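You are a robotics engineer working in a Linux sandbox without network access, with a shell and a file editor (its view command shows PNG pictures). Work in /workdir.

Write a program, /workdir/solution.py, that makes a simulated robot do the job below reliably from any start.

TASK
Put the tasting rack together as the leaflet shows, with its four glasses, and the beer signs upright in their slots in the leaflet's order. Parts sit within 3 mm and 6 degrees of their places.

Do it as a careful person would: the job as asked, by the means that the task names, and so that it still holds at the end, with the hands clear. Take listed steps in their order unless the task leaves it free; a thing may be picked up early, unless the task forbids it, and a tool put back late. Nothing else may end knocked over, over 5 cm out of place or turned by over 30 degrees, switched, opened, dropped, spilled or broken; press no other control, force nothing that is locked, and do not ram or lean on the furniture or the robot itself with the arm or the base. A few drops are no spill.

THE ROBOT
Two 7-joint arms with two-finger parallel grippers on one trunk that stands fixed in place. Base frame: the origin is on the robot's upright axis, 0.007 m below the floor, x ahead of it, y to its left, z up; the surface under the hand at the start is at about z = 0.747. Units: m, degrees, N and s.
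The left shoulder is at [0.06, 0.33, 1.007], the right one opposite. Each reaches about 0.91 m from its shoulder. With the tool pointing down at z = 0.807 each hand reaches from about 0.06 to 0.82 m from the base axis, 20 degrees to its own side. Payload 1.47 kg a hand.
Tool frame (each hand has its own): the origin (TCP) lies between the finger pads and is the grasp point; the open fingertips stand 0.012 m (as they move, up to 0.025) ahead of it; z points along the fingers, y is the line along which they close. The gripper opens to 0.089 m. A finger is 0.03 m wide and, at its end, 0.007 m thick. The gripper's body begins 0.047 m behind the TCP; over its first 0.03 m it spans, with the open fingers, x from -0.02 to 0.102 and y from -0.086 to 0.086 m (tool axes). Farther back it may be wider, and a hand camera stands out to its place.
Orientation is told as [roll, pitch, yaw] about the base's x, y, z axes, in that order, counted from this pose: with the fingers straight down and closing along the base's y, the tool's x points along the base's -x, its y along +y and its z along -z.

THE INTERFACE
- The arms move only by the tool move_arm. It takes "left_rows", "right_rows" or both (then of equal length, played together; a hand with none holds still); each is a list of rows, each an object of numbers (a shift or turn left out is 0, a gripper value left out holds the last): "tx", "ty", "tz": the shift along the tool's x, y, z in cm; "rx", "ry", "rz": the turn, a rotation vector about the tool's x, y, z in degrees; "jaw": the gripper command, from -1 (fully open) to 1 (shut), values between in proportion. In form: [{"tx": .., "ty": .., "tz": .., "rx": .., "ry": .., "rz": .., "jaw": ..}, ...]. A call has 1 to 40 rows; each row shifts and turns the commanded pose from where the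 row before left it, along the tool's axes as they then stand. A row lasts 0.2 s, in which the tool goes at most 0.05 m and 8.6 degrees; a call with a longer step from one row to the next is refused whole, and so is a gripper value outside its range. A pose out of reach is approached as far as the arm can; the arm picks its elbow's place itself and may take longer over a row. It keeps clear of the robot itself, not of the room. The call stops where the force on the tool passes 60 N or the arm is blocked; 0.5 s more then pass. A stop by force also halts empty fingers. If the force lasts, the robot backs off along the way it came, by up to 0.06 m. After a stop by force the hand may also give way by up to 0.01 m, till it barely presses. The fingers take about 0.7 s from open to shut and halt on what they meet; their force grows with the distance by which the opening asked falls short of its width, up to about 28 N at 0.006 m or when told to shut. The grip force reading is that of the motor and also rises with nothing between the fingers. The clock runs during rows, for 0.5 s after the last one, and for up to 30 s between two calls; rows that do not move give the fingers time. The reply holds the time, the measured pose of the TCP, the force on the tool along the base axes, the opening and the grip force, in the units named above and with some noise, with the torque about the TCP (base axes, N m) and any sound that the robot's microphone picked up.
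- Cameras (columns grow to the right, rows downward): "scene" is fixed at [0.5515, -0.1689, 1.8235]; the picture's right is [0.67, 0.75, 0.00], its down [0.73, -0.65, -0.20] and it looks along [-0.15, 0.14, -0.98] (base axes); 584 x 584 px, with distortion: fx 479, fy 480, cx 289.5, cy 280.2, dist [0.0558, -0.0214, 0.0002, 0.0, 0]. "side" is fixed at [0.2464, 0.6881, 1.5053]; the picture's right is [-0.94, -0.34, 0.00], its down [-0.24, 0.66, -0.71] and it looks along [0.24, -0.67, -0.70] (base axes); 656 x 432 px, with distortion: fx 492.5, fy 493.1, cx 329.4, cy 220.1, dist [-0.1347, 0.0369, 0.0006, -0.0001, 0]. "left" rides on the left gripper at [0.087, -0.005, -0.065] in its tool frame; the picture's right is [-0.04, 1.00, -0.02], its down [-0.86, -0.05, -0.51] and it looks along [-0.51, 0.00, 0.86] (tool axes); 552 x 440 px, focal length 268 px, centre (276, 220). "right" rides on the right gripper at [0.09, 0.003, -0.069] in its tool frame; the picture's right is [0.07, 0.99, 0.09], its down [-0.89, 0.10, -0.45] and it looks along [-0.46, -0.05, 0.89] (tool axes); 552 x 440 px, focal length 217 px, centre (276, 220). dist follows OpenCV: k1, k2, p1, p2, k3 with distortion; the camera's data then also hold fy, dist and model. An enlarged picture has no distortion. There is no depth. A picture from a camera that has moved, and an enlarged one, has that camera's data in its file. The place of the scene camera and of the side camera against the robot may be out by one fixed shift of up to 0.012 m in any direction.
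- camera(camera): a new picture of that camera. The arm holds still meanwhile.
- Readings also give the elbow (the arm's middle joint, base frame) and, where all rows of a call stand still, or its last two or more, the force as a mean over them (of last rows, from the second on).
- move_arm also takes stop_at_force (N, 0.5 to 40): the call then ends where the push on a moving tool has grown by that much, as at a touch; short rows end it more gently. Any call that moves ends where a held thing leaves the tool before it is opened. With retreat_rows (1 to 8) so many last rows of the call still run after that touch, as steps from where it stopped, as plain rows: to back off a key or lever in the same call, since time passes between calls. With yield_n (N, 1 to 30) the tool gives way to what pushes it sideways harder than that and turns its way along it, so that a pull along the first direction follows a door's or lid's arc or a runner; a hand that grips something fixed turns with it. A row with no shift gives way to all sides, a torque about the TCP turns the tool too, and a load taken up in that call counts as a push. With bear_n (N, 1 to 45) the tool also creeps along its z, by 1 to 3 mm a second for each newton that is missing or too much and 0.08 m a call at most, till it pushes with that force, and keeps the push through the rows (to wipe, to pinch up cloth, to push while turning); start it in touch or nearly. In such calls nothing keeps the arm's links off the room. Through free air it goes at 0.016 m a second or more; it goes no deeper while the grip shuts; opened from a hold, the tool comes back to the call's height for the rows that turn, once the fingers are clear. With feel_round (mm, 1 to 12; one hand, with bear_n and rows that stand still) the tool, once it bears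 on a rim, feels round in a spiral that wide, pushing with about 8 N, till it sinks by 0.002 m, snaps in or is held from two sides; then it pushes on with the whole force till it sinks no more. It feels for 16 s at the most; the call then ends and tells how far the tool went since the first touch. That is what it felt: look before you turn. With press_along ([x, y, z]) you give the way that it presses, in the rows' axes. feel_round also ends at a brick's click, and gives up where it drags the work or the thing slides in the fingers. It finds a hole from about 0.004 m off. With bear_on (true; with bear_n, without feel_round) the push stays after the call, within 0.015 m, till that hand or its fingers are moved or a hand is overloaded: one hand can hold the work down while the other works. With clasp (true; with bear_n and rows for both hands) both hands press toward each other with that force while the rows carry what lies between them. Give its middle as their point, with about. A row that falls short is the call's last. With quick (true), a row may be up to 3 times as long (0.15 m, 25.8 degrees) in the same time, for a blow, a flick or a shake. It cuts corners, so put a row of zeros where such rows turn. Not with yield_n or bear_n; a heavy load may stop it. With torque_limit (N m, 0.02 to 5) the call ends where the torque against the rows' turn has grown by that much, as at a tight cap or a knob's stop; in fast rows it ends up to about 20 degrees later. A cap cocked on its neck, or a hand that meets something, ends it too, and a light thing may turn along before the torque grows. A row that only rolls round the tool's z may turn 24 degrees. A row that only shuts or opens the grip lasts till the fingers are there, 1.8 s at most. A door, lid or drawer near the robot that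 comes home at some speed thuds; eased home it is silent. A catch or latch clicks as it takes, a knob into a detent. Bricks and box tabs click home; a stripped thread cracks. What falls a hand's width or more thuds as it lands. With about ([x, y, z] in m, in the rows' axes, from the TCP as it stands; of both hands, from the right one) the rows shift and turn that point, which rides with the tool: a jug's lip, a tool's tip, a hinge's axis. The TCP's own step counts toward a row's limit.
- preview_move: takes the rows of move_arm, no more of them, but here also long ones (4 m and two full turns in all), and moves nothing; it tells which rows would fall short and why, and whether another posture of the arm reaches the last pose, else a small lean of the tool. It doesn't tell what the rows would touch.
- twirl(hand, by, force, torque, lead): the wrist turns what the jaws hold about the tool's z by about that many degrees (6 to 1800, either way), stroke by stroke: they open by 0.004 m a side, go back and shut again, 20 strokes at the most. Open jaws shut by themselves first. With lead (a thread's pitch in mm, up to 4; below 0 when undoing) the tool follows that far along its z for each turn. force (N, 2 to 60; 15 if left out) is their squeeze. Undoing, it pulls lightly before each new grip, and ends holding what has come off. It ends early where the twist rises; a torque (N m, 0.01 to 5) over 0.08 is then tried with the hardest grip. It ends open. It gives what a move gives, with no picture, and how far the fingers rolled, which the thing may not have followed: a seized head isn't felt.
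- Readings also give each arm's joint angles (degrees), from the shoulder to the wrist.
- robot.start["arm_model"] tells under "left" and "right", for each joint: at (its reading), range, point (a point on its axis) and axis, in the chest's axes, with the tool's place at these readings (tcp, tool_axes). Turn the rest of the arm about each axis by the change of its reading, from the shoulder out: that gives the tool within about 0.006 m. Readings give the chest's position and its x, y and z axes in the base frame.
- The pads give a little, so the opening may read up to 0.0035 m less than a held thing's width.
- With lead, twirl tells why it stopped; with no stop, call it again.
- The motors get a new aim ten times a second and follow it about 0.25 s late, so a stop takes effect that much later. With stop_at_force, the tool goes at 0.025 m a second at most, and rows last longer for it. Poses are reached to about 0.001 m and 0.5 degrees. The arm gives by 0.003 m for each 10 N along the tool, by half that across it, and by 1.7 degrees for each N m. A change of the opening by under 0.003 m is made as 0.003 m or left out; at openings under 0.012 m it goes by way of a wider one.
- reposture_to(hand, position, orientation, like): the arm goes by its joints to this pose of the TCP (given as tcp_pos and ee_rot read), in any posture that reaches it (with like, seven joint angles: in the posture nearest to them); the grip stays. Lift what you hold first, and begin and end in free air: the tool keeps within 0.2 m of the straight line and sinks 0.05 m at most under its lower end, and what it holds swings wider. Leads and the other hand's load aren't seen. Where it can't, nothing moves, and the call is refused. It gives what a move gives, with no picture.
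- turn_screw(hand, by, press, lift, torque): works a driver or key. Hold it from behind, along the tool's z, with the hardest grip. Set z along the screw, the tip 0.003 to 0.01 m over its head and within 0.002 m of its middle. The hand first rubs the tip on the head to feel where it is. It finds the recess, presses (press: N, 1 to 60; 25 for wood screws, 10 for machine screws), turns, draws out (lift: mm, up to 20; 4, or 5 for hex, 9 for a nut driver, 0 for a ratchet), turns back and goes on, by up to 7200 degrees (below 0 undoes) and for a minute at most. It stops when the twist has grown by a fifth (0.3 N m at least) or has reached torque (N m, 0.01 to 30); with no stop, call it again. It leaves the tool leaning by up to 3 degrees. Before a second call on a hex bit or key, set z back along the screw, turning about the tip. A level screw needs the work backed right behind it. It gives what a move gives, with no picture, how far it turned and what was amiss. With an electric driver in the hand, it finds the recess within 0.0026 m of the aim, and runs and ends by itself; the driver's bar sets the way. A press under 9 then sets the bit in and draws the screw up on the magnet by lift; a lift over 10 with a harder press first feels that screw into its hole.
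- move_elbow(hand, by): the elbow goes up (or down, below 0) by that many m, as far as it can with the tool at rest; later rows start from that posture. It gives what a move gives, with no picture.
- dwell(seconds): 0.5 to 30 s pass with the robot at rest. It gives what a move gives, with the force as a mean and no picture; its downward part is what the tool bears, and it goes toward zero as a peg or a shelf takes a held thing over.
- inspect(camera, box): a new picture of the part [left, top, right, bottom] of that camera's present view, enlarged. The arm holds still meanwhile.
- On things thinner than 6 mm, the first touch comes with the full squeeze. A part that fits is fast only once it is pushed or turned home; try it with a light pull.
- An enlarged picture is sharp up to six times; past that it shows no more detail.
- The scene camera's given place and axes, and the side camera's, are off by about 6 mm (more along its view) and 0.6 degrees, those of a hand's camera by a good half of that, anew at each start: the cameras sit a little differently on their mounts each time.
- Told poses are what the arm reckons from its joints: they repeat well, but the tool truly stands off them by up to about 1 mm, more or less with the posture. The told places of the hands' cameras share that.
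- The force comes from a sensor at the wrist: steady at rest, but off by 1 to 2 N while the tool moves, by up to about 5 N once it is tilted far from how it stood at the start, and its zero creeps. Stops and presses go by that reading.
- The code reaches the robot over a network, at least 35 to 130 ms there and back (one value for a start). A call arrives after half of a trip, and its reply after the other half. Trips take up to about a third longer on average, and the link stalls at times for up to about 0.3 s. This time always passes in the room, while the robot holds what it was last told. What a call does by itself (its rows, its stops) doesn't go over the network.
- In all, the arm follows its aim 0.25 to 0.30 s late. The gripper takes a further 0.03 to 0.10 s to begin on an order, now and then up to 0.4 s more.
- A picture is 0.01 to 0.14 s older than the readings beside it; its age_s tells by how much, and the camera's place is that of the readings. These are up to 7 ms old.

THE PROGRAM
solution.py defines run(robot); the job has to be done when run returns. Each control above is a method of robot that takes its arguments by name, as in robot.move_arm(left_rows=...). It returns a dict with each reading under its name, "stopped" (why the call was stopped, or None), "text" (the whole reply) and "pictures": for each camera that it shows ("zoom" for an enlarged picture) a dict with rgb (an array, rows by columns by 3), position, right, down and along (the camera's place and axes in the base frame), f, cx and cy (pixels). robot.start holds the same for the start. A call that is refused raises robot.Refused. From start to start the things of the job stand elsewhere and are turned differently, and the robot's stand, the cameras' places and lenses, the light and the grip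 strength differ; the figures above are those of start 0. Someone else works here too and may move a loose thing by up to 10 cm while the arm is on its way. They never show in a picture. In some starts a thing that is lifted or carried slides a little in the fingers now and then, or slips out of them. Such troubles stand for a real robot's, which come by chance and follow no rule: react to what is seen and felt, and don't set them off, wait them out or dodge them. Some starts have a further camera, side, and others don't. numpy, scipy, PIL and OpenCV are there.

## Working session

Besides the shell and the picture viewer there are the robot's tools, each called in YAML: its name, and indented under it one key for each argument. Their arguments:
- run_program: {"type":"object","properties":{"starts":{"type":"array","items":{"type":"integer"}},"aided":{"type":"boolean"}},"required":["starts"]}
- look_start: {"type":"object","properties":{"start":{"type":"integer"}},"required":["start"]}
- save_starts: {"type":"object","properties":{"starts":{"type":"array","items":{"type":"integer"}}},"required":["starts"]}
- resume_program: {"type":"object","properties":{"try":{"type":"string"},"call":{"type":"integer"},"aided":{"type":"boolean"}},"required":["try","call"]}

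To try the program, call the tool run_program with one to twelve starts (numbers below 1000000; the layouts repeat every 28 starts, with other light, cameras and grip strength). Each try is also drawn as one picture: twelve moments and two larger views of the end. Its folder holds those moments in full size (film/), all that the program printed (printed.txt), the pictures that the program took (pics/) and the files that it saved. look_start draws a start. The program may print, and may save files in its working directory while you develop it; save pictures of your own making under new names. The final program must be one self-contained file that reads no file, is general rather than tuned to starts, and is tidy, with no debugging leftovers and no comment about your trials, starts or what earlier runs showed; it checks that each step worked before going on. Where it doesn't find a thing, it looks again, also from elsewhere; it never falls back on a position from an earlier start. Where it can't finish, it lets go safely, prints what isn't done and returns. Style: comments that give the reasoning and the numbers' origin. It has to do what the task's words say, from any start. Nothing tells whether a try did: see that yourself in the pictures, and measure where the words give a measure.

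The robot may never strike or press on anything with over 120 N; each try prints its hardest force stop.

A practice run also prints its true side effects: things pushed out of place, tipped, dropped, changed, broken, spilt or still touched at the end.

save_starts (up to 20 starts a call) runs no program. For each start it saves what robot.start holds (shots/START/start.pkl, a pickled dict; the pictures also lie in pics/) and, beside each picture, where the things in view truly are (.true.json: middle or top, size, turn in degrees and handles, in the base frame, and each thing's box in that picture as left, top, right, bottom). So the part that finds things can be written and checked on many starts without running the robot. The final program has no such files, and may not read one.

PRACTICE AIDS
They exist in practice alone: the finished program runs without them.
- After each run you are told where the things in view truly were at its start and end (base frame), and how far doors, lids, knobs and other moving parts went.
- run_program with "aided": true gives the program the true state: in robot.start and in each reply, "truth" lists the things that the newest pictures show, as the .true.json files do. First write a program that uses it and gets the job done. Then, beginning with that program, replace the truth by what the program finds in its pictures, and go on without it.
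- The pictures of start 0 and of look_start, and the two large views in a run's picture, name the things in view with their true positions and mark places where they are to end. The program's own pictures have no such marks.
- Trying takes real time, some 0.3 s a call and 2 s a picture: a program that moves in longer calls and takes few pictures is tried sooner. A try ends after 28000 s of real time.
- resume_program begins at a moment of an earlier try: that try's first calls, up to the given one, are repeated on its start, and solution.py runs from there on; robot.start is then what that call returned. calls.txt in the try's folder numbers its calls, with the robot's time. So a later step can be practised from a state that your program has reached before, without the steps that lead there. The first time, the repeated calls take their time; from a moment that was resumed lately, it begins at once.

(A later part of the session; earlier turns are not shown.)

```bash
cd /workdir && cat src/f_arm.py src/g_rig.py src/h_move.py
```

```text
# ---------------------------------------------------------------------------
# The arms
# ---------------------------------------------------------------------------

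ROW_SHIFT, ROW_TURN = 0.045, 8.0 * DEG                 # a little under a row's limits
ROW_KEYS = ("tx", "ty", "tz", "rx", "ry", "rz")


class Mishap(Exception):
    """A step did not work out; the job looks again and tries anew."""


class Impasse(Mishap):
    """No safe motion was found, so the same plan need not be tried again."""


def tool_pose(position, yaw, swing=(0, 0, 0)):
    """Fingers down, turned about the vertical, then tilted by a rotation vector."""
    return frame(position) @ turn(swing) @ turn(Z * yaw) @ FINGERS_DOWN


def straight(start, goal, step):
    """Poses from after `start` up to `goal`, at most `step` apart."""
    change = six_of(inverse(start) @ goal)
    count = int(max(norm(change[:3]) / step, norm(change[3:]) / ROW_TURN)) + 1
    return [start @ nudge(change * k / count) for k in range(1, count + 1)]


class Arm:
    def __init__(self, robot, side):
        start = robot.start
        self.robot, self.side, self.model = robot, side, start["arm_model"][side]
        self.chest = frame(start["chest position"], np.transpose(start["chest axes"]))
        self.shoulder = apply(self.chest, self.model["point"][0])
        self.outward = np.sign(self.shoulder[1])
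        self.read(start)
        # Rows count from the commanded pose, which no reply tells, so it is kept here.
        self.command = self.tool
        self.other = None
        self.load, self.in_hand = None, None            # the held body and its frame in the tool's

    def read(self, reply):
        def value(name):
            return np.array(reply[f"{self.side}_{name}"])

        rotation = Rotation.from_euler("xyz", value("ee_rot"), degrees=True).as_matrix()
        self.tool = frame(value("tcp_pos"), rotation) @ FINGERS_DOWN
        self.width, self.force, self.joints = float(value("width")), value("ft_force"), value("joint angles")
        self.posture = Posture(self.shoulder, self.tool, value("elbow"))

    def boxes(self):
        return hand_boxes(self.tool, self.width) + self.posture.boxes()

    def bearing(self, position):
        return np.arctan2(*(position - self.shoulder)[1::-1])

    def coordinates(self, tool):
        """Position, turn against the arm's bearing (counted from the last joint's stop) and tilt."""
        spin = Posture(self.shoulder, tool).spin
        if abs(wrap(spin)) < 20 * DEG:                  # only the joint's reading tells which stop is near
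            spin = np.pi + self.outward * self.joints[6] * DEG
        pivot = np.cross(-Z, tool[:3, 2])
        swing = unit(pivot) * np.arctan2(norm(pivot), -tool[2, 2])
        against = yaw_of(turn(-swing) @ tool @ FINGERS_DOWN) - self.bearing(tool[:3, 3])
        return np.r_[tool[:3, 3], spin + wrap(against - spin), swing]

    def sweep(self, start, goal, bow=0.0):
        """Poses on the way to `goal`, which turn so as not to pass the last joint's stop.

        With a `bow` of 1, the middle of the way lies 16 cm further forward, and the fingers point down there.
        """
        first, last = self.coordinates(start), self.coordinates(goal)

        def pose(share):
            c = first + share * (last - first)
            c += 4 * share * (1 - share) * bow * np.r_[0.16, 0, 0, 0, -c[4:]]
            return tool_pose(c[:3], c[3] + self.bearing(c[:3]), c[4:])

        shares = np.linspace(0, 1, 9)
        steps = np.array([six_of(inverse(pose(a)) @ pose(b)) for a, b in zip(shares, shares[1:])])
        rows = np.r_[0, np.cumsum(np.maximum(norm(steps[:, :3]) / ROW_SHIFT, norm(steps[:, 3:]) / ROW_TURN) + 1e-9)]
        # Two shorter rows at each end ease the motion in and out.
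        count = int(rows[-1] / 0.95) + 3
        pace = np.minimum(np.minimum(np.arange(1, count + 1), np.arange(count, 0, -1)), 3)
        return [pose(share) for share in np.interp(np.cumsum(pace) / pace.sum(), rows / rows[-1], shares)]

    def follow(self, poses, width=None, **options):
        """Move through the poses, one a row. Returns why the arm stopped short, or None."""
        for first in range(0, len(poses), 40):
            rows = []
            for pose in poses[first:first + 40]:
                step = six_of(inverse(self.command) @ pose) * np.repeat([100, 1 / DEG], 3)
                rows.append(dict(zip(ROW_KEYS, step.tolist())))
                if width is not None:
                    rows[-1]["jaw"] = float(np.clip(1 - 2 * width / OPEN, -1, 1))
                self.command = pose
            before = self.tool
            try:
                reply = self.robot.move_arm(**{f"{self.side}_rows": rows}, **options)
            except self.robot.Refused as refusal:
                self.command = self.tool
                return str(refusal)
            self.update(reply)
            miss = six_of(inverse(self.command) @ self.tool)
            if reply["stopped"] or norm(miss[:3]) > 0.008:
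                self.command = self.tool                # the robot now aims at where it is
                return reply["stopped"] or "it ended elsewhere"
            # The kept pose drifts with the way gone, while a reading is always good to about 0.5 mm.
            trust = min(0.3 + norm(self.tool[:3, 3] - before[:3, 3]) / 0.3, 1)
            self.command = self.command @ nudge(miss * np.repeat([trust, 0.3], 3))
        return None

    def update(self, reply):
        for arm in (self, self.other):
            arm.read(reply)
            if arm.load:
                arm.load.T = arm.tool @ arm.in_hand
                if arm.width < 0.0012:                  # the thinnest part, less what the pads give
                    arm.load = None

    def chain(self, joints):
        """The tool's pose at these joint angles, and each joint's axis (a point and a direction)."""
        T, axes = self.chest, []
        for point, axis, angle in zip(self.model["point"], self.model["axis"], (joints - self.model["at"]) * DEG):
            axes.append((apply(T, point), T[:3, :3] @ axis))
            T = T @ frame(point) @ turn(np.multiply(axis, angle)) @ frame(np.negative(point))
        return T @ frame(self.model["tcp"], np.transpose(self.model["tool_axes"])), np.array(axes)

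    def solve(self, joints, tool, rounds, fixed=()):
        """Joint angles that come nearer to a tool pose by the least change, with the `fixed` ones left alone."""
        for _ in range(rounds):
            T, axes = self.chain(joints)
            slopes = np.c_[np.cross(axes[:, 1], T[:3, 3] - axes[:, 0]), axes[:, 1]].T
            slopes[:, fixed] = 0
            miss = np.r_[tool[:3, 3] - T[:3, 3], six_of(tool @ inverse(T))[3:]]
            step = np.linalg.solve(slopes.T @ slopes + 0.05 ** 2 * np.eye(7), slopes.T @ miss) / DEG
            joints = joints + step / max(np.abs(step).max() / 20, 1)
        return joints

    def foresee(self, poses):
        """The joint angles along a path. Rows change them as little as they can, and so let the elbow drift."""
        joints = self.joints
        for pose in poses:
            joints = self.solve(joints, pose, 2)
            yield joints

    def untwisting(self, tolerated):
        """Joint angles, 30 degrees apart, that bring the elbow up while the tool stays about where it is.

        The elbow is up with the third joint at zero. Far off that, it swings out or the first joint meets its stop.
        """
        if abs(self.joints[2]) < tolerated:
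            return []
        goal = np.array([self.bearing(self.tool[:3, 3]) / DEG, 0, 0, 90, 0, 90, self.joints[6]])
        goal = self.solve(goal, self.tool, 40, [2])
        if abs(goal[4] - self.joints[4]) > 60:          # the wrist would flip over
            return []
        count = int(np.abs(goal - self.joints).max() / 30) + 1
        postures = [self.solve(joints, self.tool, 2, [0]) for joints in np.linspace(self.joints, goal, count + 1)[1:]]
        return [np.r_[joints[:6], np.clip(joints[6], -158, 158)] for joints in postures]   # short of its stops

    def reposture(self, joints):
        tool = self.chain(joints)[0]
        angles = Rotation.from_matrix((tool @ FINGERS_DOWN)[:3, :3]).as_euler("xyz", degrees=True)
        self.update(self.robot.reposture_to(hand=self.side, position=tool[:3, 3].tolist(),
                                            orientation=angles.tolist(), like=joints.tolist()))
        self.command = self.tool


class Rig:
    """Both arms, and the cameras that every start has."""

    CAMERAS = ("left", "right", "scene")

    def __init__(self, robot):
        self.robot = robot
        self.arms = {side: Arm(robot, side) for side in ("left", "right")}
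        self.arms["left"].other, self.arms["right"].other = self.arms["right"], self.arms["left"]
        self.mounts = {camera: Error() for camera in self.CAMERAS}
        self.first = {camera: View(robot.start["pictures"][camera], self.mounts[camera], screens=self.screens(camera))
                      for camera in self.CAMERAS}
        self.brackets = {side: inverse(arm.tool) @ self.first[side].told for side, arm in self.arms.items()}

    def screens(self, camera):
        return [box for side, arm in self.arms.items()
                for box in (finger_boxes(arm.tool, arm.width) + palm_boxes(arm.tool) if side == camera else arm.boxes())]

    def sight(self, camera, tool=None):
        """A camera's geometry without a new picture: as it stands, or with its open hand at `tool`."""
        view = copy.copy(self.first[camera])
        view.wobble = Error()
        view.screens = self.screens(camera) if tool is None else finger_boxes(tool, OPEN) + palm_boxes(tool)
        if camera in self.arms:
            view.told = (self.arms[camera].tool if tool is None else tool) @ self.brackets[camera]
        return view

    def picture(self, camera):
        picture = self.robot.camera(camera=camera)["pictures"][camera]
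        return View(picture, self.mounts[camera], screens=self.screens(camera))

    def close_up(self, camera, points, margin=0.02):
        """A picture enlarged round these points, by the six times at most up to which it is sharp."""
        sight = self.sight(camera)
        pixels = sight.project(points[:, None] + margin * np.r_[np.eye(3), -np.eye(3)]).reshape(-1, 2)
        pixels = np.clip(pixels[pixels[:, 0] > -1e4], 0, sight.extent)
        if not len(pixels):
            return self.picture(camera)
        half = np.clip((np.ptp(pixels, axis=0) / sight.extent).max(), 1 / 6, 1) * sight.extent / 2
        middle = np.clip((pixels.min(0) + pixels.max(0)) / 2, half, sight.extent - half)
        box = np.rint(np.r_[middle - half, middle + half]).astype(int).tolist()
        picture = self.robot.inspect(camera=camera, box=box)["pictures"]["zoom"]
        return View(picture, self.mounts[camera], screens=sight.screens)


def in_sight(view, points, boxes=()):
    """The share of the points that a camera has a free view of."""
    return (view.shows(view.project(points), 8) & ~hidden(points, view.T[:3, 3], [*view.screens, *boxes])).mean()


# ---------------------------------------------------------------------------
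# Moving about without touching anything
# ---------------------------------------------------------------------------

# Where a hand may stand to look at a spot: how far short of it, and how high over the table.
LOW_STANDS = ((0.0, 0.22), (0.1, 0.2), (0.2, 0.19), (0.27, 0.22), (0.35, 0.27), (0.45, 0.33), (0.55, 0.33))
HIGH_STANDS = ((-0.03, 0.3), (0.04, 0.3), (0.11, 0.3), (0.2, 0.3), (0.3, 0.3))


class Mover:
    """Plans free motion among the things that are known so far."""

    ARM_GAP = 0.03

    def __init__(self, robot):
        self.rig = Rig(robot)
        self.arms = list(self.rig.arms.values())
        self.known = []
        self.table, self.table_z = None, TABLE_ABOUT

    def others(self, *bodies):
        return [body for body in self.known if body not in bodies]

    def obstacles(self, *without):
        return [box for body in self.others(*without) for box in body.bulk()]

    def wall_room(self, posture):
        """How far the arm's moving links stay inside the table's far and side edges, where walls may stand."""
        local = apply(inverse(self.table[0]), posture.centres[2:])
        inside = np.minimum(self.table[1][0] - local[:, 0], self.table[1][1] - np.abs(local[:, 1]))
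        return (inside - posture.radii[2:]).min()

    def strain(self, arm, tool):
        """How awkward a pose is: near a wall, near a joint's limit, or on the other arm's side."""
        posture = Posture(arm.shoulder, tool)
        if not posture.possible():
            return np.inf
        room = self.wall_room(posture)
        return (max(0.025 - room, 0) / 0.02 + 30 * (room < 0.003)
                + max(posture.reach - 0.6, 0) / 0.04 + max(0.3 - posture.reach, 0) / 0.08
                + max(50 * DEG - posture.from_stop, 0) / (15 * DEG) + max(35 * DEG - posture.bend, 0) / (20 * DEG)
                + max(-arm.outward * tool[1, 3], 0) / 0.2)

    def raised(self, arm, tool, height):
        """A pose lifted to this height, and drawn toward the shoulder as far as the arm's reach then demands."""
        if height < tool[2, 3] + MM:
            return tool
        tool, inward = shift(z=height - tool[2, 3]) @ tool, unit((arm.shoulder - tool[:3, 3]) * (1, 1, 0))
        for _ in range(3):
            tool = frame(inward * max(Posture(arm.shoulder, tool).reach + 0.004 - Posture.STRETCHED, 0)) @ tool
        return tool

    def route(self, arm, goal):
        """Up, across and down to `goal`, just high enough to clear everything; None if no height does."""
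        start = arm.command
        bulk = skin(hand_boxes(np.eye(4), arm.width) + (arm.load.bulk(arm.in_hand) if arm.load else []))
        boxes = self.obstacles(arm.load)
        # A loose glass may have been moved since it was seen, so its surroundings are avoided where reach allows.
        around = [span(frame(body.T[:3, 3]), (-0.13, 0.13), (-0.13, 0.13), (0, GLASS[2] * body.size.mm))
                  for body in self.others(arm.load) if body.name == "glass" and not body.seat]

        def climb_is_free(low, high):
            """Straight up is how the hand got there. On a slant, it must not come nearer to anything."""
            least = min(clearance(apply(low, bulk), boxes) - MM, 0.008)
            return norm(high[:2, 3] - low[:2, 3]) < MM or all(
                clearance(apply(pose, bulk), boxes) > least for pose in straight(low, high, 0.01))

        # The way bows where the elbow would else fold back into a wall, or swing out as the wrist comes straight.
        for bow, avoided, rise in itertools.product((0, 0.5, 1), (boxes + around, boxes), np.arange(0, 0.3, 0.02)):
            up, over = (self.raised(arm, T, min(start[2, 3], goal[2, 3]) + rise) for T in (start, goal))
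            across = arm.sweep(up, over, bow)
            # The margin covers half the distance between two rows.
            if not all(clearance(apply(pose, bulk), avoided) > 0.023 for pose in [up] + across[::-1]):
                continue
            postures = [Posture(arm.shoulder, pose) for pose in (start, goal, up, *across)]
            rooms, bends = zip(*((self.wall_room(posture), posture.bend) for posture in postures))
            if (min(rooms) > min(*rooms[:2], 0.003) - 0.003 and min(bends) > min(*bends[:2], 28 * DEG) - 7 * DEG
                    and all(posture.reach < Posture.STRETCHED + 0.005 for posture in postures[2:])
                    and climb_is_free(start, up) and climb_is_free(goal, over)):
                return ([] if up is start else arm.sweep(start, up)) + across + (
                    [goal] if over is goal else arm.sweep(over, goal))
        return None

    def passes(self, arm, poses, postures):
        """Whether the arm, at each of these poses, keeps off each of the other arm's postures."""
        own = [Posture(arm.shoulder, pose) for pose in poses]
        return all(a.gap(b) > self.ARM_GAP for a in own for b in postures)

    def go(self, arm, poses, width=None):
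        load = arm.load
        stop = arm.follow(poses, width)
        if load and not arm.load:
            raise Mishap(f"the {load.name} slipped out of the fingers")
        if stop:
            raise Impasse(f"the {arm.side} arm stopped: {stop}")

    def untwist(self, arm, tolerated=15):
        """Bring an arm's elbow up. The hand strays by about 1 cm for each step of that."""
        postures = arm.untwisting(tolerated)
        bulk = skin(hand_boxes(arm.tool, arm.width) + (arm.load.bulk() if arm.load else []))
        if postures and clearance(bulk, self.obstacles(arm.load)) > 0.011 * len(postures):
            with contextlib.suppress(arm.robot.Refused):
                for joints in postures:
                    arm.reposture(joints)

    def roam(self, arm, path, width):
        """Follow a free path, with a halt to bring the elbow up wherever it would drift far, or too near a wall."""
        def drifted(pose, joints):
            room, best = (self.wall_room(Posture(arm.shoulder, pose, elbow))
                          for elbow in (arm.chain(joints)[1][3, 0], None))
            return room < min(best - 0.006, 0.01) or abs(joints[2]) > max(abs(arm.joints[2]) + 20, 40)

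        while path:
            count = next((k for k, far in enumerate(map(drifted, path, arm.foresee(path))) if far and k), len(path))
            self.go(arm, path[:count], width)
            path = path[count:]
            if path:
                self.untwist(arm, tolerated=2)

    def travel(self, arm, goal, width=None):
        """Bring a hand to `goal`; the other one makes way first if it has to."""
        if not arm.load:
            self.untwist(arm)
        path = self.route(arm, goal)
        if path is None:
            raise Impasse(f"no free way for the {arm.side} hand")
        if not self.passes(arm, path[::-2], [arm.other.posture]):
            self.watch(arm.other, goal[None, :3, 3], path, need=0.0)
        self.roam(arm, path, width)

    def watch(self, arm, points, busy, need=8.0, stands=LOW_STANDS, along=0 * Z, inertia=0.2):
        """Put an idle hand where it sees the points and is clear of the other hand's poses `busy`.

        `need` weighs the view against the arm's strain; `inertia` is what any move has to gain.
        A line of sight `along` that direction is preferred.
        """
        self.untwist(arm)
        other, target = arm.other, points.mean(0)
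        postures = [other.posture] + [Posture(other.shoulder, pose) for pose in busy[::-2]]
        screens = hand_boxes(busy[-1], other.width) + postures[1].boxes() + solids_of(self.others(other.load))
        options = [arm.command]
        for x, y, spin in itertools.product((0.3, 0.42, 0.55), (0.25, 0.35, 0.47), (90, 180, 270)):
            place = np.array([x, arm.outward * y, self.table_z + 0.28])
            options.append(tool_pose(place, arm.bearing(place) + spin * DEG))
        for degrees, (away, high) in itertools.product(range(0, 360, 15), stands):
            heading = np.array([np.cos(degrees * DEG), np.sin(degrees * DEG)])
            options.append(tool_pose([*(target[:2] - away * heading), self.table_z + high], degrees * DEG))

        def cost(tool):
            effort = self.strain(arm, tool)
            if effort == np.inf or tool[0, 3] < 0.27 or not self.passes(arm, [tool], postures):
                return np.inf
            sight = self.rig.sight(arm.side, tool)
            turning = abs(Posture(arm.shoulder, tool).spin - arm.posture.spin)
            line = sight.T[:3, 3] - target
            view = 1 - in_sight(sight, points, screens) + norm(line) - 0.5 * abs(unit(line) @ along)
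            return (effort + need * view
                    + norm(tool[:3, 3] - arm.command[:3, 3]) + 0.05 * turning + inertia * (tool is not arm.command))

        for tool in cheapest_first(options, cost):
            if tool is arm.command:
                return
            path = self.route(arm, tool)
            # Arms that stand close already may part, so only a further approach rules a way out.
            least = min(self.ARM_GAP, Posture(arm.shoulder, arm.command).gap(other.posture) - 0.01)
            if path and all(Posture(arm.shoulder, pose).gap(other.posture) > least for pose in path):
                self.roam(arm, path, OPEN)
                return
        raise Impasse(f"no place for the {arm.side} hand to wait")


def clearance(points, boxes):
    """The least distance of the points from the boxes, as far as it is under 5 cm."""
    least, low, high = 0.05, points.min(0), points.max(0)
    for T, half in boxes:
        extent = np.abs(T[:3, :3]) @ half + max(least, 0)
        if ((T[:3, 3] + extent > low) & (T[:3, 3] - extent < high)).all():
            least = min(least, box_distance(points, (T, half)).min())
    return least


def cheapest_first(options, cost):
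    """The options whose cost is finite, in its order."""
    costs = [cost(option) for option in options]
    return [options[k] for k in np.argsort(costs) if costs[k] < np.inf]
```

```bash
cd /workdir && cat dev/d.sh; dev/d.sh 026_start41 220 | head -60; grep -n -i "force" runs/026_start41/printed.txt | head
```

```text
#!/bin/bash
grep -E "DROP|MISHAP|PLAN.*RELAY|INSTALLED.*False|FOUND|fallen#|blocked|Trace" runs/$1/log.txt | grep -v "on purpose" | sed -E 's/array//g; s/ +/ /g; s/, /,/g' | cut -c1-${2:-150}
 35 68 FOUND rail [0.722 0.097 0.742] [ 0. -0. 1.] [0.9 1.4 0.4]
 218 404 MISHAP the glass did not come up
 228 411 FOUND glass [0.598 0.464 0.73 ] [0. 0. 1.] [ 0.1 1.2 -0.1]
```

```bash
cd /workdir && awk '$1>=205 && $1<=240' runs/026_start41/log.txt | cut -c1-260; sed -n 205,225p runs/026_start41/calls.txt | cut -c1-250
```

```text
 205   384     l 32 [0.523 0.304 0.836] e [ 0.7  0.3 -2.3] w51.8 F [-0.6 -0.7  1.7] M [0.09, -0.06, -0.02] spin 158 elb -19 edge 342 j3 -15 j6 56 gap 209 {'stop_at_force': 5}  
 206   386     l 3 [0.523 0.304 0.835] e [ 0.3 -0.   0. ] w61.9 F [-0.7 -0.5  0.6] M [0.06, -0.1, -0.02] spin 158 elb -19 edge 342 j3 -15 j6 56 gap 210   
 207   387     l 6 [0.523 0.304 0.891] e [-0.   0.1 -1.1] w61.9 F [-0.5 -0.8  0.5] M [0.1, -0.07, -0.03] spin 157 elb -13 edge 340 j3 -15 j6 64 gap 211   
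 208   389     l 3 [0.522 0.304 0.89 ] e [0.1 0.1 0.7] w88.9 F [-0.4 -0.6  0.4] M [0.08, -0.05, -0.02] spin 157 elb -14 edge 341 j3 -15 j6 64 gap 211   
 210   389   paddle#65 [ 0.3  0.  -0. ] [('l', '0.94/58'), ('r', '1.00/60')] [array([-0.1, -0.1, -0.1]), array([ 0.2, -0.1,  0.1])]
 210   389   measure#66 glass [-0.1  0.1 -0.2 -0.   0.1  0. ] [('l', '0.84/81'), ('r', '0.95/73')] [-0.   1.  -0.4]
 210   389 SITS glass [ 0.9 -0.5  0.4 -0.1 -0.   0.1] True
 210   389 PLAN glass 1.14 left w53 (90, 0, 0) [ 0.  0. 88.] from [0.579 0.461 0.73 ] to [0.518 0.24  0.748] paddle 
 211   391     r 6 [ 0.608 -0.098  1.   ] e [ 0.4  0.6 -0.1] w88.9 F [0.3 1.  0.6] M [-0.13, 0.04, 0.01] spin 82 elb -3 edge 105 j3 -2 j6 77 gap 258   
 212   394     l 11 [0.579 0.461 0.863] e [0.  0.1 0.4] w88.9 F [ 0.5 -0.4  0.4] M [0.05, 0.09, 0.0] spin 76 elb -17 edge 224 j3 -12 j6 51 gap 378   
 213   394   measure#67 glass [ 0.5 -0.1 -0.5  0.   0.   0. ] [('l', '0.90/100')] [-0.2  1.1 -0.1]
 214   396     l 4 [0.58  0.461 0.863] e [-0.2 -0.5 -0.1] w72.7 F [ 0.3 -0.2  0.3] M [0.03, 0.07, 0.0] spin 76 elb -18 edge 224 j3 -12 j6 51 gap 378   
 215   399     l 12 [0.58  0.461 0.818] e [0.1 0.2 0. ] w72.7 F [ 0.4 -0.4  0.4] M [0.05, 0.07, 0.0] spin 76 elb -23 edge 226 j3 -14 j6 45 gap 378 {'stop_at_force': 6}  
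 216   400     l 3 [0.58  0.461 0.818] e [0.  0.2 0. ] w51.5 F [ 0.3 -0.4  0.3] M [0.06, 0.05, 0.0] spin 76 elb -23 edge 226 j3 -13 j6 45 gap 378   
 217   402     l 9 [0.581 0.461 0.848] e [-0.1 -1.1 10.6] w31.0 F [ 0.5 -0.1  3.4] M [0.0, 0.14, 0.0] spin 76 elb -21 edge 225 j3 -14 j6 49 gap 376 {'stop_at_force': 20} stopped in row 8 (left hand): the force on the tool passed its limit a 
 218   404     l 10 [0.585 0.462 0.848] e [ -1.4  -5.2 -29.2] w0.0 F [ 0.3 -0.4  1.5] M [0.04, 0.09, 0.0] spin 76 elb -20 edge 224 j3 -13 j6 48 gap 377 {'stop_at_force': 20} stopped in row 7 (left hand): the force on the tool changed by as much 
 218   404 MISHAP the glass did not come up
 219   406     l 3 [0.585 0.462 0.848] e [ 0.2 -0.4 -0.7] w10.1 F [ 0.2 -0.4  3.4] M [0.02, 0.07, 0.0] spin 76 elb -20 edge 225 j3 -13 j6 48 gap 377   
 220   408     l 6 [0.584 0.462 0.901] e [0.2 0.1 1.4] w10.1 F [ 0.3 -0.2  0.4] M [0.03, 0.06, 0.0] spin 76 elb -16 edge 223 j3 -14 j6 55 gap 375   
 221   409     l 3 [0.584 0.462 0.901] e [0.1 0.1 0.8] w88.9 F [ 0.3 -0.3  0.6] M [0.04, 0.06, 0.0] spin 76 elb -16 edge 223 j3 -14 j6 55 gap 375   
 222   411     r 5 [ 0.585 -0.087  1.061] e [ 0.1  0.7 -0.3] w88.9 F [0.7 1.  0.4] M [-0.14, 0.1, 0.01] spin 65 elb -4 edge 107 j3 -4 j6 85 gap 376   
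 225   411    guess#68 0.36 [0.587 0.461 0.758] [0.02 0.05 1.  ] lrs [-11.4  -4.9  28.2]
 228   411    guess#69 0.91 [0.598 0.464 0.73 ] [0. 0. 1.] lrs [ 0.   0.9 -0.1]
 228   411 FOUND glass [0.598 0.464 0.73 ] [0. 0. 1.] [ 0.1  1.2 -0.1]
 228   411 PLAN glass 1.27 left w53 (120, 0, 0) [ 0.  0. 88.] from [0.598 0.464 0.73 ] to [0.518 0.24  0.748] paddle 
 229   415     r 6 [ 0.518 -0.11   1.   ] e [0.1 0.2 0.4] w88.9 F [0.7 1.  0.4] M [-0.14, 0.1, 0.02] spin 64 elb -1 edge 81 j3 -3 j6 70 gap 374   
 230   417     l 7 [0.598 0.465 0.863] e [-0.4 -0.2  0. ] w88.9 F [ 0.  -0.3  0.5] M [0.04, 0.02, 0.01] spin 106 elb -26 edge 224 j3 -17 j6 53 gap 357   
 231   417   measure#70 glass [-0.5 -0.4  0.1  0.   0.   0. ] [('l', '0.90/100')] [-0.4  0.8 -0. ]
 232   418     l 4 [0.598 0.465 0.863] e [-0.5 -0.8 -0. ] w72.7 F [ 0.1 -0.3  0.4] M [0.05, 0.03, 0.0] spin 106 elb -26 edge 224 j3 -17 j6 53 gap 357   
 233   421     l 12 [0.597 0.464 0.818] e [-0.1  0.2  0.5] w72.7 F [ 0.3 -0.3  0.5] M [0.04, 0.06, 0.0] spin 106 elb -29 edge 225 j3 -15 j6 47 gap 352 {'stop_at_force': 6}  
 234   423     l 3 [0.598 0.464 0.818] e [-0.   0.   0.3] w51.5 F [ 0.4 -0.1  0.4] M [0.03, 0.03, 0.0] spin 106 elb -29 edge 226 j3 -15 j6 46 gap 352   
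 235   425     l 9 [0.597 0.463 0.858] e [0.4 0.4 0. ] w51.5 F [ 0.2 -0.4 -0.8] M [0.05, 0.05, 0.0] spin 106 elb -26 edge 225 j3 -16 j6 52 gap 358 {'stop_at_force': 20}  
 236   429     l 17 [0.517 0.241 0.908] e [-0.8  0.7 -0. ] w51.5 F [ 0.1 -0.3 -0.5] M [0.04, 0.02, 0.0] spin 130 elb -1 edge 330 j3 -5 j6 53 gap 184   
 238   429   paddle#71 [-0.  -0.2  0. ] [('l', '0.53/36'), ('r', '0.93/66')] [array([-0.2,  0. ,  0. ]), array([ 0.1, -0.1,  0.1])]
 238   429   measure#72 glass [ 0.2 -0.   0.6  0.3  0.1  0. ] [('l', '0.90/98'), ('r', '0.78/42')] [-0.7  1.5 -0.4]
 239   431     l 4 [0.518 0.241 0.898] e [ 0.3 -0.4 -0.9] w51.5 F [ 0.2 -0.3 -0.6] M [0.05, 0.05, 0.0] spin 130 elb -1 edge 331 j3 -5 j6 51 gap 186   
 240   438     l 32 [0.518 0.24  0.836] e [ 1.  -0.6 -1.8] w51.5 F [-0.8 -0.5  3.6] M [0.08, 0.06, 0.01] spin 130 elb -3 edge 341 j3 -4 j6 41 gap 203 {'stop_at_force': 5}  
205 384.1 s move_arm
206 385.5 s move_arm
207 387.3 s move_arm
208 388.7 s move_arm
209 388.8 s inspect
210 388.9 s inspect
211 391.4 s move_arm
212 394.3 s move_arm
213 394.3 s inspect
214 395.8 s move_arm
215 398.8 s move_arm
216 400.4 s move_arm
217 402.5 s move_arm
218 404.4 s move_arm
219 405.8 s move_arm
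220 407.6 s move_arm
221 409.4 s move_arm
222 411.3 s move_arm
223 411.4 s inspect
224 411.4 s inspect
225 411.5 s inspect
```

```bash
cd /workdir && cat src/i_parts.py src/k_plan.py
```

```text
# ---------------------------------------------------------------------------
# The loose parts, and how a hand can hold them
# ---------------------------------------------------------------------------

class Seat:
    """A place for a part: a hole in the paddle or the block, which moves with it, or a spot on the table."""

    def __init__(self, T, holder=None):
        self.holder, self.local = holder, T
        if holder:                                      # kept in nominal mm, as the kit's size may not be final
            self.local = inverse(holder.T) @ T
            self.local[:3, 3] /= holder.size.mm

    @property
    def T(self):
        if self.holder:
            return self.holder.at(*self.local[:3, 3]) @ frame(rotation=self.local[:3, :3])
        return self.local

    def turned(self, degrees):
        return Seat(self.T @ turn(Z * degrees * DEG), self.holder)


class Grasp:
    """A hold on a part, from where the fingertips end and how the hand is turned and then tilted.

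    `room` is left beside each open finger. With `low`, the tips go down to what the part lies on.
    With `roll`, it is the same hold turned in a flat part's plane.
    """

    def __init__(self, part, tips, degrees, tilt, width, cost, room=0.008, low=False, roll=0):
        mm = part.size.mm
        self.width, self.cost, self.room, self.low = width * mm, cost, room, low
        self.T = (part.about_middle(Y * roll) @ tool_pose(np.multiply(tips, mm), degrees * DEG)
                  @ turn(Y * tilt * DEG) @ shift(z=-fingertip(self.width)))
        self.kind = (degrees, tilt, roll)


def tilt_cost(tilt):
    return abs(tilt) / 30 + (tilt / 30) ** 2


class Part(Body):
    DEPTH = 0.0                 # how far it sinks into its place (mm)
    TURNS = (0, 180)            # the turns at which it fits its place
    TILTS = (0, 12, -12, 24, -24, 36, -36)              # of the hand about its closing line, for reach
    FLIPS = ()                  # the turns that put it upside down and yet change nothing
    RESTS = ()                  # the turns with which it can rest on a level surface; the first two are steady
    PROOF = 0.62                # the share of its edges that other things' edges don't match by chance

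    def __init__(self, name, shape, size):
        super().__init__(name, shape, size)
        self.seat = None        # where it sits in the block or on the paddle, if it does
        self.middle = (shape.solids + shape.keep_out)[0][0]

    def grasps(self):
        """The holds on it as it stands."""
        raise NotImplementedError

    def fallen_grasps(self):
        """Further holds, for when it lies or leans."""
        return []

    def hovering(self, T):
        """A frame raised from its seat, so that the part waits 9 mm over its hole."""
        return shift(z=self.DEPTH * self.size.mm + 0.009) @ T

    def with_hole(self, seat):
        """The points to be seen while it is aimed: its corners, and the rim of the hole below them."""
        corners = self.corners(self.hovering(seat.T))
        return np.r_[corners, at_height(corners[:, :2], corners[:, 2].min() - 0.008)]

    def about_middle(self, degrees):
        """A turn about its middle, by a rotation vector in its own axes."""
        return frame(self.middle * self.size.mm) @ turn(degrees * DEG) @ frame(-self.middle * self.size.mm)

    def alike(self):
        """The frames that describe it as it lies, the most upright one first."""
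        return sorted([self.T] + [self.T @ self.about_middle(flip) for flip in self.FLIPS], key=lean_of)

    def extent(self):
        return np.ptp(self.corners(np.eye(4)), axis=0)

    def loose(self, mm):
        """A spread in which each shift and each turn moves its corners by about so many mm."""
        half = self.extent() / 2
        return mm * MM * np.r_[1, 1, 1, 1 / np.sqrt(dot(half, half) - half ** 2)]

    def doubt(self):
        """How far off it may be from where it was last seen. In a slot it can do little but lean."""
        return spread(1, 1, 0.3, 3, 0.5, 2) if self.seat else self.loose(2)

    def resting(self, rest, position, degrees):
        """Its frame as it rests on the level of `position`, with its middle over that."""
        T = flat((0, 0, 0), degrees * DEG) @ turn(rest * DEG)
        ends = apply(T, [end for line in self.shape.lines for end in line[:2]]) * self.size.mm
        return frame(position - [*apply(T, self.middle * self.size.mm)[:2], ends[:, 2].min()]) @ T

    def sits_in(self, seat):
        """Whether it is down in that hole. The hole then keeps it in place better than a picture can tell."""
        off = inverse(seat.T) @ self.T
        twist = abs(wrap(yaw_of(off), np.pi)) * self.SEEN[5]
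        return abs(off[2, 3]) < 0.0022 and norm(off[:2, 3]) < 0.0035 and max(lean_of(off), twist) < 4 * DEG

    def side_grasps(self, z, width, deep, cost, **options):
        """Holds across a part that lies, with the fingers' corners `deep` below its middle.

        A hand that leans toward the part's top can stand it up by leaning the other way.
        """
        grasps = []
        for degrees, tilt, side in itertools.product((90, 270), (36, 45, 54, 72, 90, 108, 126, 144), (-1, 1)):
            # A finger is 30 mm wide, and its corners are rounded by 5 mm.
            corner = (10 * abs(np.cos(tilt * DEG)) + 5 - 5 * np.sin(tilt * DEG)) * MM / self.size.mm
            y = -side * np.sin(degrees * DEG) * (deep - corner)
            grasps.append(Grasp(self, (0, y, z), degrees, side * tilt, width, cost + abs(tilt - 45) / 90, **options))
        return grasps


class FlatPart(Part):
    RESTS = (0 * X, 90 * X, 90 * Y)
    PROOF = 0.77

    def fallen_grasps(self):
        """By its faces from any side, or by either pair of its edges."""
        wide, thick, high = self.extent() / self.size.mm
        grasps = [Grasp(self, self.middle, degrees, tilt, thick, 3)
                  for degrees in self.TURNS for tilt in range(45, 316, 15)]
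        for (roll, width), off in itertools.product(((0, wide), (90, high)), (0, -9, 9)):
            grasps += self.side_grasps(self.middle[2] + off, width, thick / 2 - 1, 4 + abs(off) / 9,
                                       room=0.005, low=True, roll=roll)
        return grasps


class Upright(FlatPart):
    DEPTH = TENON[1]
    FLIPS = (180 * Y,)

    def __init__(self, size):
        super().__init__("upright", upright_shape(), size)

    def grasps(self):
        """By its faces, which squares it with the hand, or else by its edges."""
        wide, thick, _ = UPRIGHT
        holds = [(28, 0, thick, 0.0), (22, 90, wide, 0.5)]
        return [Grasp(self, (0, 0, z), degrees + turned, tilt, width, cost + tilt_cost(tilt))
                for z, degrees, width, cost in holds for turned in self.TURNS for tilt in self.TILTS]


class Sign(FlatPart):
    DEPTH = SIGN_DEPTH

    def __init__(self, size):
        super().__init__("sign", sign_shape(), size)

    def grasps(self):
        """By its faces, as deep as the rail beside the slots allows, or else by its edges."""
        wide, thick, _ = SIGN
        holds = [(z, 0, thick, z / 100) for z in (15, 19, 22)] + [(14, 90, wide, 0.8)]
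        return [Grasp(self, (0, 0, z), degrees + turned, tilt, width, cost + tilt_cost(tilt))
                for z, degrees, width, cost in holds for turned in self.TURNS for tilt in self.TILTS]


class Rail(Part):
    DEPTH = TENON[1]
    FLIPS = (180 * X,)
    RESTS = (0 * X,)

    def __init__(self, size):
        super().__init__("rail", rail_shape(), size)

    def doubt(self):
        return spread(3, 3, 2, 2, 0.7, 1)

    def grasps(self):
        """Across its width; or by the web between two holes, where the hand can lean out for reach."""
        across = [Grasp(self, (x, 0, z), degrees, 0, RAIL[1], abs(x) / 50 + (z + 10) / 5, room=0.005)
                  for x in range(-68, 69, 17) for z in (-10, -7.5) for degrees in (0, 180)]
        # The flat fingers touch a round hole with their edges, 15 mm from their middle.
        web = STATIONS[0] - STATIONS[1] - 2 * np.sqrt(HOLE_RADIUS ** 2 - (0.015 / self.size.mm) ** 2)
        return across + [
            Grasp(self, (x, 0, abs(tilt) / 6 - 11), degrees, tilt, web, 1 + abs(x) / 50 + (tilt / 15) ** 2, room=0.01)
            for x in (-68, 0, 68) for degrees in (90, 270) for tilt in (0, 10, -10, 18, -18, 26, -26)]


class Glass(Part):
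    DEPTH = UPRIGHT[2] + RAIL[2]
    TURNS = range(0, 360, 30)
    RESTS = (0 * X, 85.8 * X)                           # a lying cone's axis rises toward the rim
    SEEN = np.array([1, 1, 1, 1, 1, 0])

    def __init__(self, size):
        super().__init__("glass", GlassShape(), size)

    def alike(self):
        """Its turn about its own axis doesn't matter: the frame with a level x serves for all."""
        axis = self.T[:3, 2]
        if lean_of(self.T) < 3 * DEG:
            return [frame(self.T[:3, 3])]
        return [flat(self.T[:3, 3], np.arctan2(axis[0], -axis[1])) @ turn(X * lean_of(self.T))]

    def doubt(self):
        return spread(4, 4, 0.5, 0, 0, 0) if lean_of(self.T) < 0.5 * DEG else spread(4, 4, 2, 2, 4, 0)

    def grasps(self):
        """Round the part that stays above the rail."""
        return [Grasp(self, (0, 0, 68), degrees, tilt, 2 * GLASS[1], tilt_cost(tilt), room=0.01)
                for degrees in self.TURNS for tilt in self.TILTS]

    def fallen_grasps(self):
        return self.side_grasps(68, 2 * GLASS[1] - 2, 14, 4)


# ---------------------------------------------------------------------------
# Choosing the hand, the hold and any stop on the way
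# ---------------------------------------------------------------------------

LET_GO = 0.004              # each finger opens this far to let go

Leg = collections.namedtuple("Leg", "cost arm grasp source seat")


class Planner:
    """Plans how one part is moved. `failures` weighs against the arms and holds that have not worked for it."""

    def __init__(self, job, part, failures):
        self.job, self.part, self.fallen = job, part, lean_of(part.T) > 10 * DEG
        grasps = part.grasps() + (part.fallen_grasps() if self.fallen else [])
        self.holds = list(itertools.product(job.arms, grasps))
        self.hold_costs = np.array([grasp.cost + failures[arm] + failures[arm, grasp.kind]
                                    for arm, grasp in self.holds])
        self.boxes = job.obstacles(part)
        self.hands, self.known_costs = {}, {}

    def room(self, tool, grasp, opened):
        """The least distance of the hand from the table and from all but the part, as it opens."""
        if (grasp.width, opened) not in self.hands:
            boxes = hand_boxes(np.eye(4), grasp.width + 2 * opened) + finger_boxes(np.eye(4), grasp.width)
            self.hands[grasp.width, opened] = skin(boxes)
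        points = apply(tool, self.hands[grasp.width, opened]) + 0.003 * grasp.low * Z   # low tips are meant to touch
        return min(clearance(points, self.boxes), points[:, 2].min() - self.job.table_z)

    def pose_cost(self, arm, tool, grasp, opened):
        """The hand comes from above, so it leans by 60 degrees at most and closes about level."""
        slant = abs(tool[2, 1])
        if tool[2, 2] > -0.48 or slant > 0.6:
            return np.inf
        key = (arm, grasp.width, opened, *np.round(tool, 4).ravel())
        if key not in self.known_costs:
            strain = max(self.job.strain(arm, shift(z=rise) @ tool) for rise in (0.0, 0.06))
            room = self.room(tool, grasp, opened) if strain < np.inf else 0
            self.known_costs[key] = 4 * slant + strain + max(1 - room / 0.005, 0) if room > MM else np.inf
        return self.known_costs[key]

    def taking(self, T):
        """For each hold, the cost of taking the part from this frame."""
        return self.hold_costs + [self.pose_cost(arm, T @ grasp.T, grasp, grasp.room)
                                  + 2 * norm((T @ grasp.T)[:3, 3] - arm.shoulder) for arm, grasp in self.holds]

    def putting(self, seat):
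        """For each turn at which the part fits a seat and for each hold, the cost of putting it there."""
        frames = [seat.turned(degrees).T for degrees in self.part.TURNS]
        return np.array([[self.pose_cost(arm, T @ grasp.T, grasp, LET_GO) + 0.1 * norm(T[:3, 0] - self.part.T[:3, 0])
                          for arm, grasp in self.holds] for T in frames])

    def empty_holes(self):
        """The holes in the paddle and the block in which the part can wait."""
        job, part, holes = self.job, self.part, []
        if part in job.uprights:
            holes = [(job.paddle, (x, RACK_Y, 90)) for x in (-MORTISE_X, MORTISE_X)]
            holes += [(job.block, hole) for hole in STOCK[:2]]
        elif part in job.signs:
            holes = [(job.paddle, (x, SLOT_Y, 0)) for x in STATIONS] + [(job.block, hole) for hole in STOCK[2:]]
        seats = [Seat(holder.at(x, y, 0, degrees), holder) for holder, (x, y, degrees) in holes]
        seats = [seat for seat in seats if all(norm(other.T[:3, 3] - seat.T[:3, 3]) > 0.025 for other in job.parts)]
        if part in job.signs and lean_of(part.T) > 100 * DEG:
            # No hand turns a sign over at one go, but it also fits a slot on its side.
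            rise = shift(z=(SIGN[0] - SIGN[2]) / 2 * job.size.mm)
            rolls = rise @ part.about_middle(90 * Y), rise @ part.about_middle(-90 * Y), part.about_middle(180 * Y)
            seats += [Seat(seat.T @ roll, seat.holder) for seat in seats for roll in rolls]
        return seats

    def bare_spots(self, rest):
        """Roomy spots on the table, in handy places, at which the part can rest in this way."""
        points = at_height(GROUND, self.job.table_z)
        room = cv2.distanceTransform(self.job.bare_table(points).astype(np.uint8), cv2.DIST_L2, 3) * CELL
        seats = []
        for handy in ((0.5, -0.25), (0.5, 0.0), (0.5, 0.25)):
            spot = points.reshape(-1, 3)[(norm(GROUND - handy) - 6 * np.minimum(room, 0.08)).argmin()]
            headings = range(0, 360 if rest.any() else 180, 45)
            seats += [Seat(self.part.resting(rest, spot, degrees)) for degrees in headings]
        return [seat for seat in seats if clearance(skin(self.part.bulk(seat.T)), self.boxes) > 0.012]

    def stages(self):
        """Ever less steady places at which the part can be set down to be taken anew."""
        yield self.empty_holes()
        for rest in self.part.RESTS if self.fallen else self.part.RESTS[:1]:
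            yield self.bare_spots(rest)

    def cheapest_leg(self, seat, stops):
        """The first leg of the cheapest way to the seat by up to four of the stops (each a cost and a seat)."""
        ends = [seat] + [stop for _, stop in stops]
        putting = np.array([self.putting(end) for end in ends])
        leaving = np.reshape([cost + self.taking(stop.T) for cost, stop in stops], (-1, len(self.holds)))
        onward = np.r_[0, np.full(len(stops), np.inf)]  # from each end to the seat
        for _ in range(5):
            by_end = putting.min(1) + onward[:, None]
            onward[1:] = (leaving + by_end.min(0)).min(1)
        sources = self.part.alike()
        total = np.array([self.taking(source) for source in sources]) + by_end.min(0)
        source, hold = np.unravel_index(total.argmin(), total.shape)
        end = by_end[:, hold].argmin()
        return Leg(total.min(), *self.holds[hold], sources[source],
                   ends[end].turned(self.part.TURNS[putting[end, :, hold].argmin()]))

    def first_leg(self, seat):
        """The first leg of the best way to the seat: straight there, or else by way of stops."""
        stops, best = [], self.cheapest_leg(seat, [])
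        for cost, stage in enumerate(self.stages(), 1):
            if best.cost < 4 + 2 * cost:                # a further stop could hardly be better
                break
            stops += [(cost, stop) for stop in stage]
            best = self.cheapest_leg(seat, stops)
        if best.cost == np.inf:
            raise Impasse(f"no hand can bring the {self.part.name} to its place")
        return best
```

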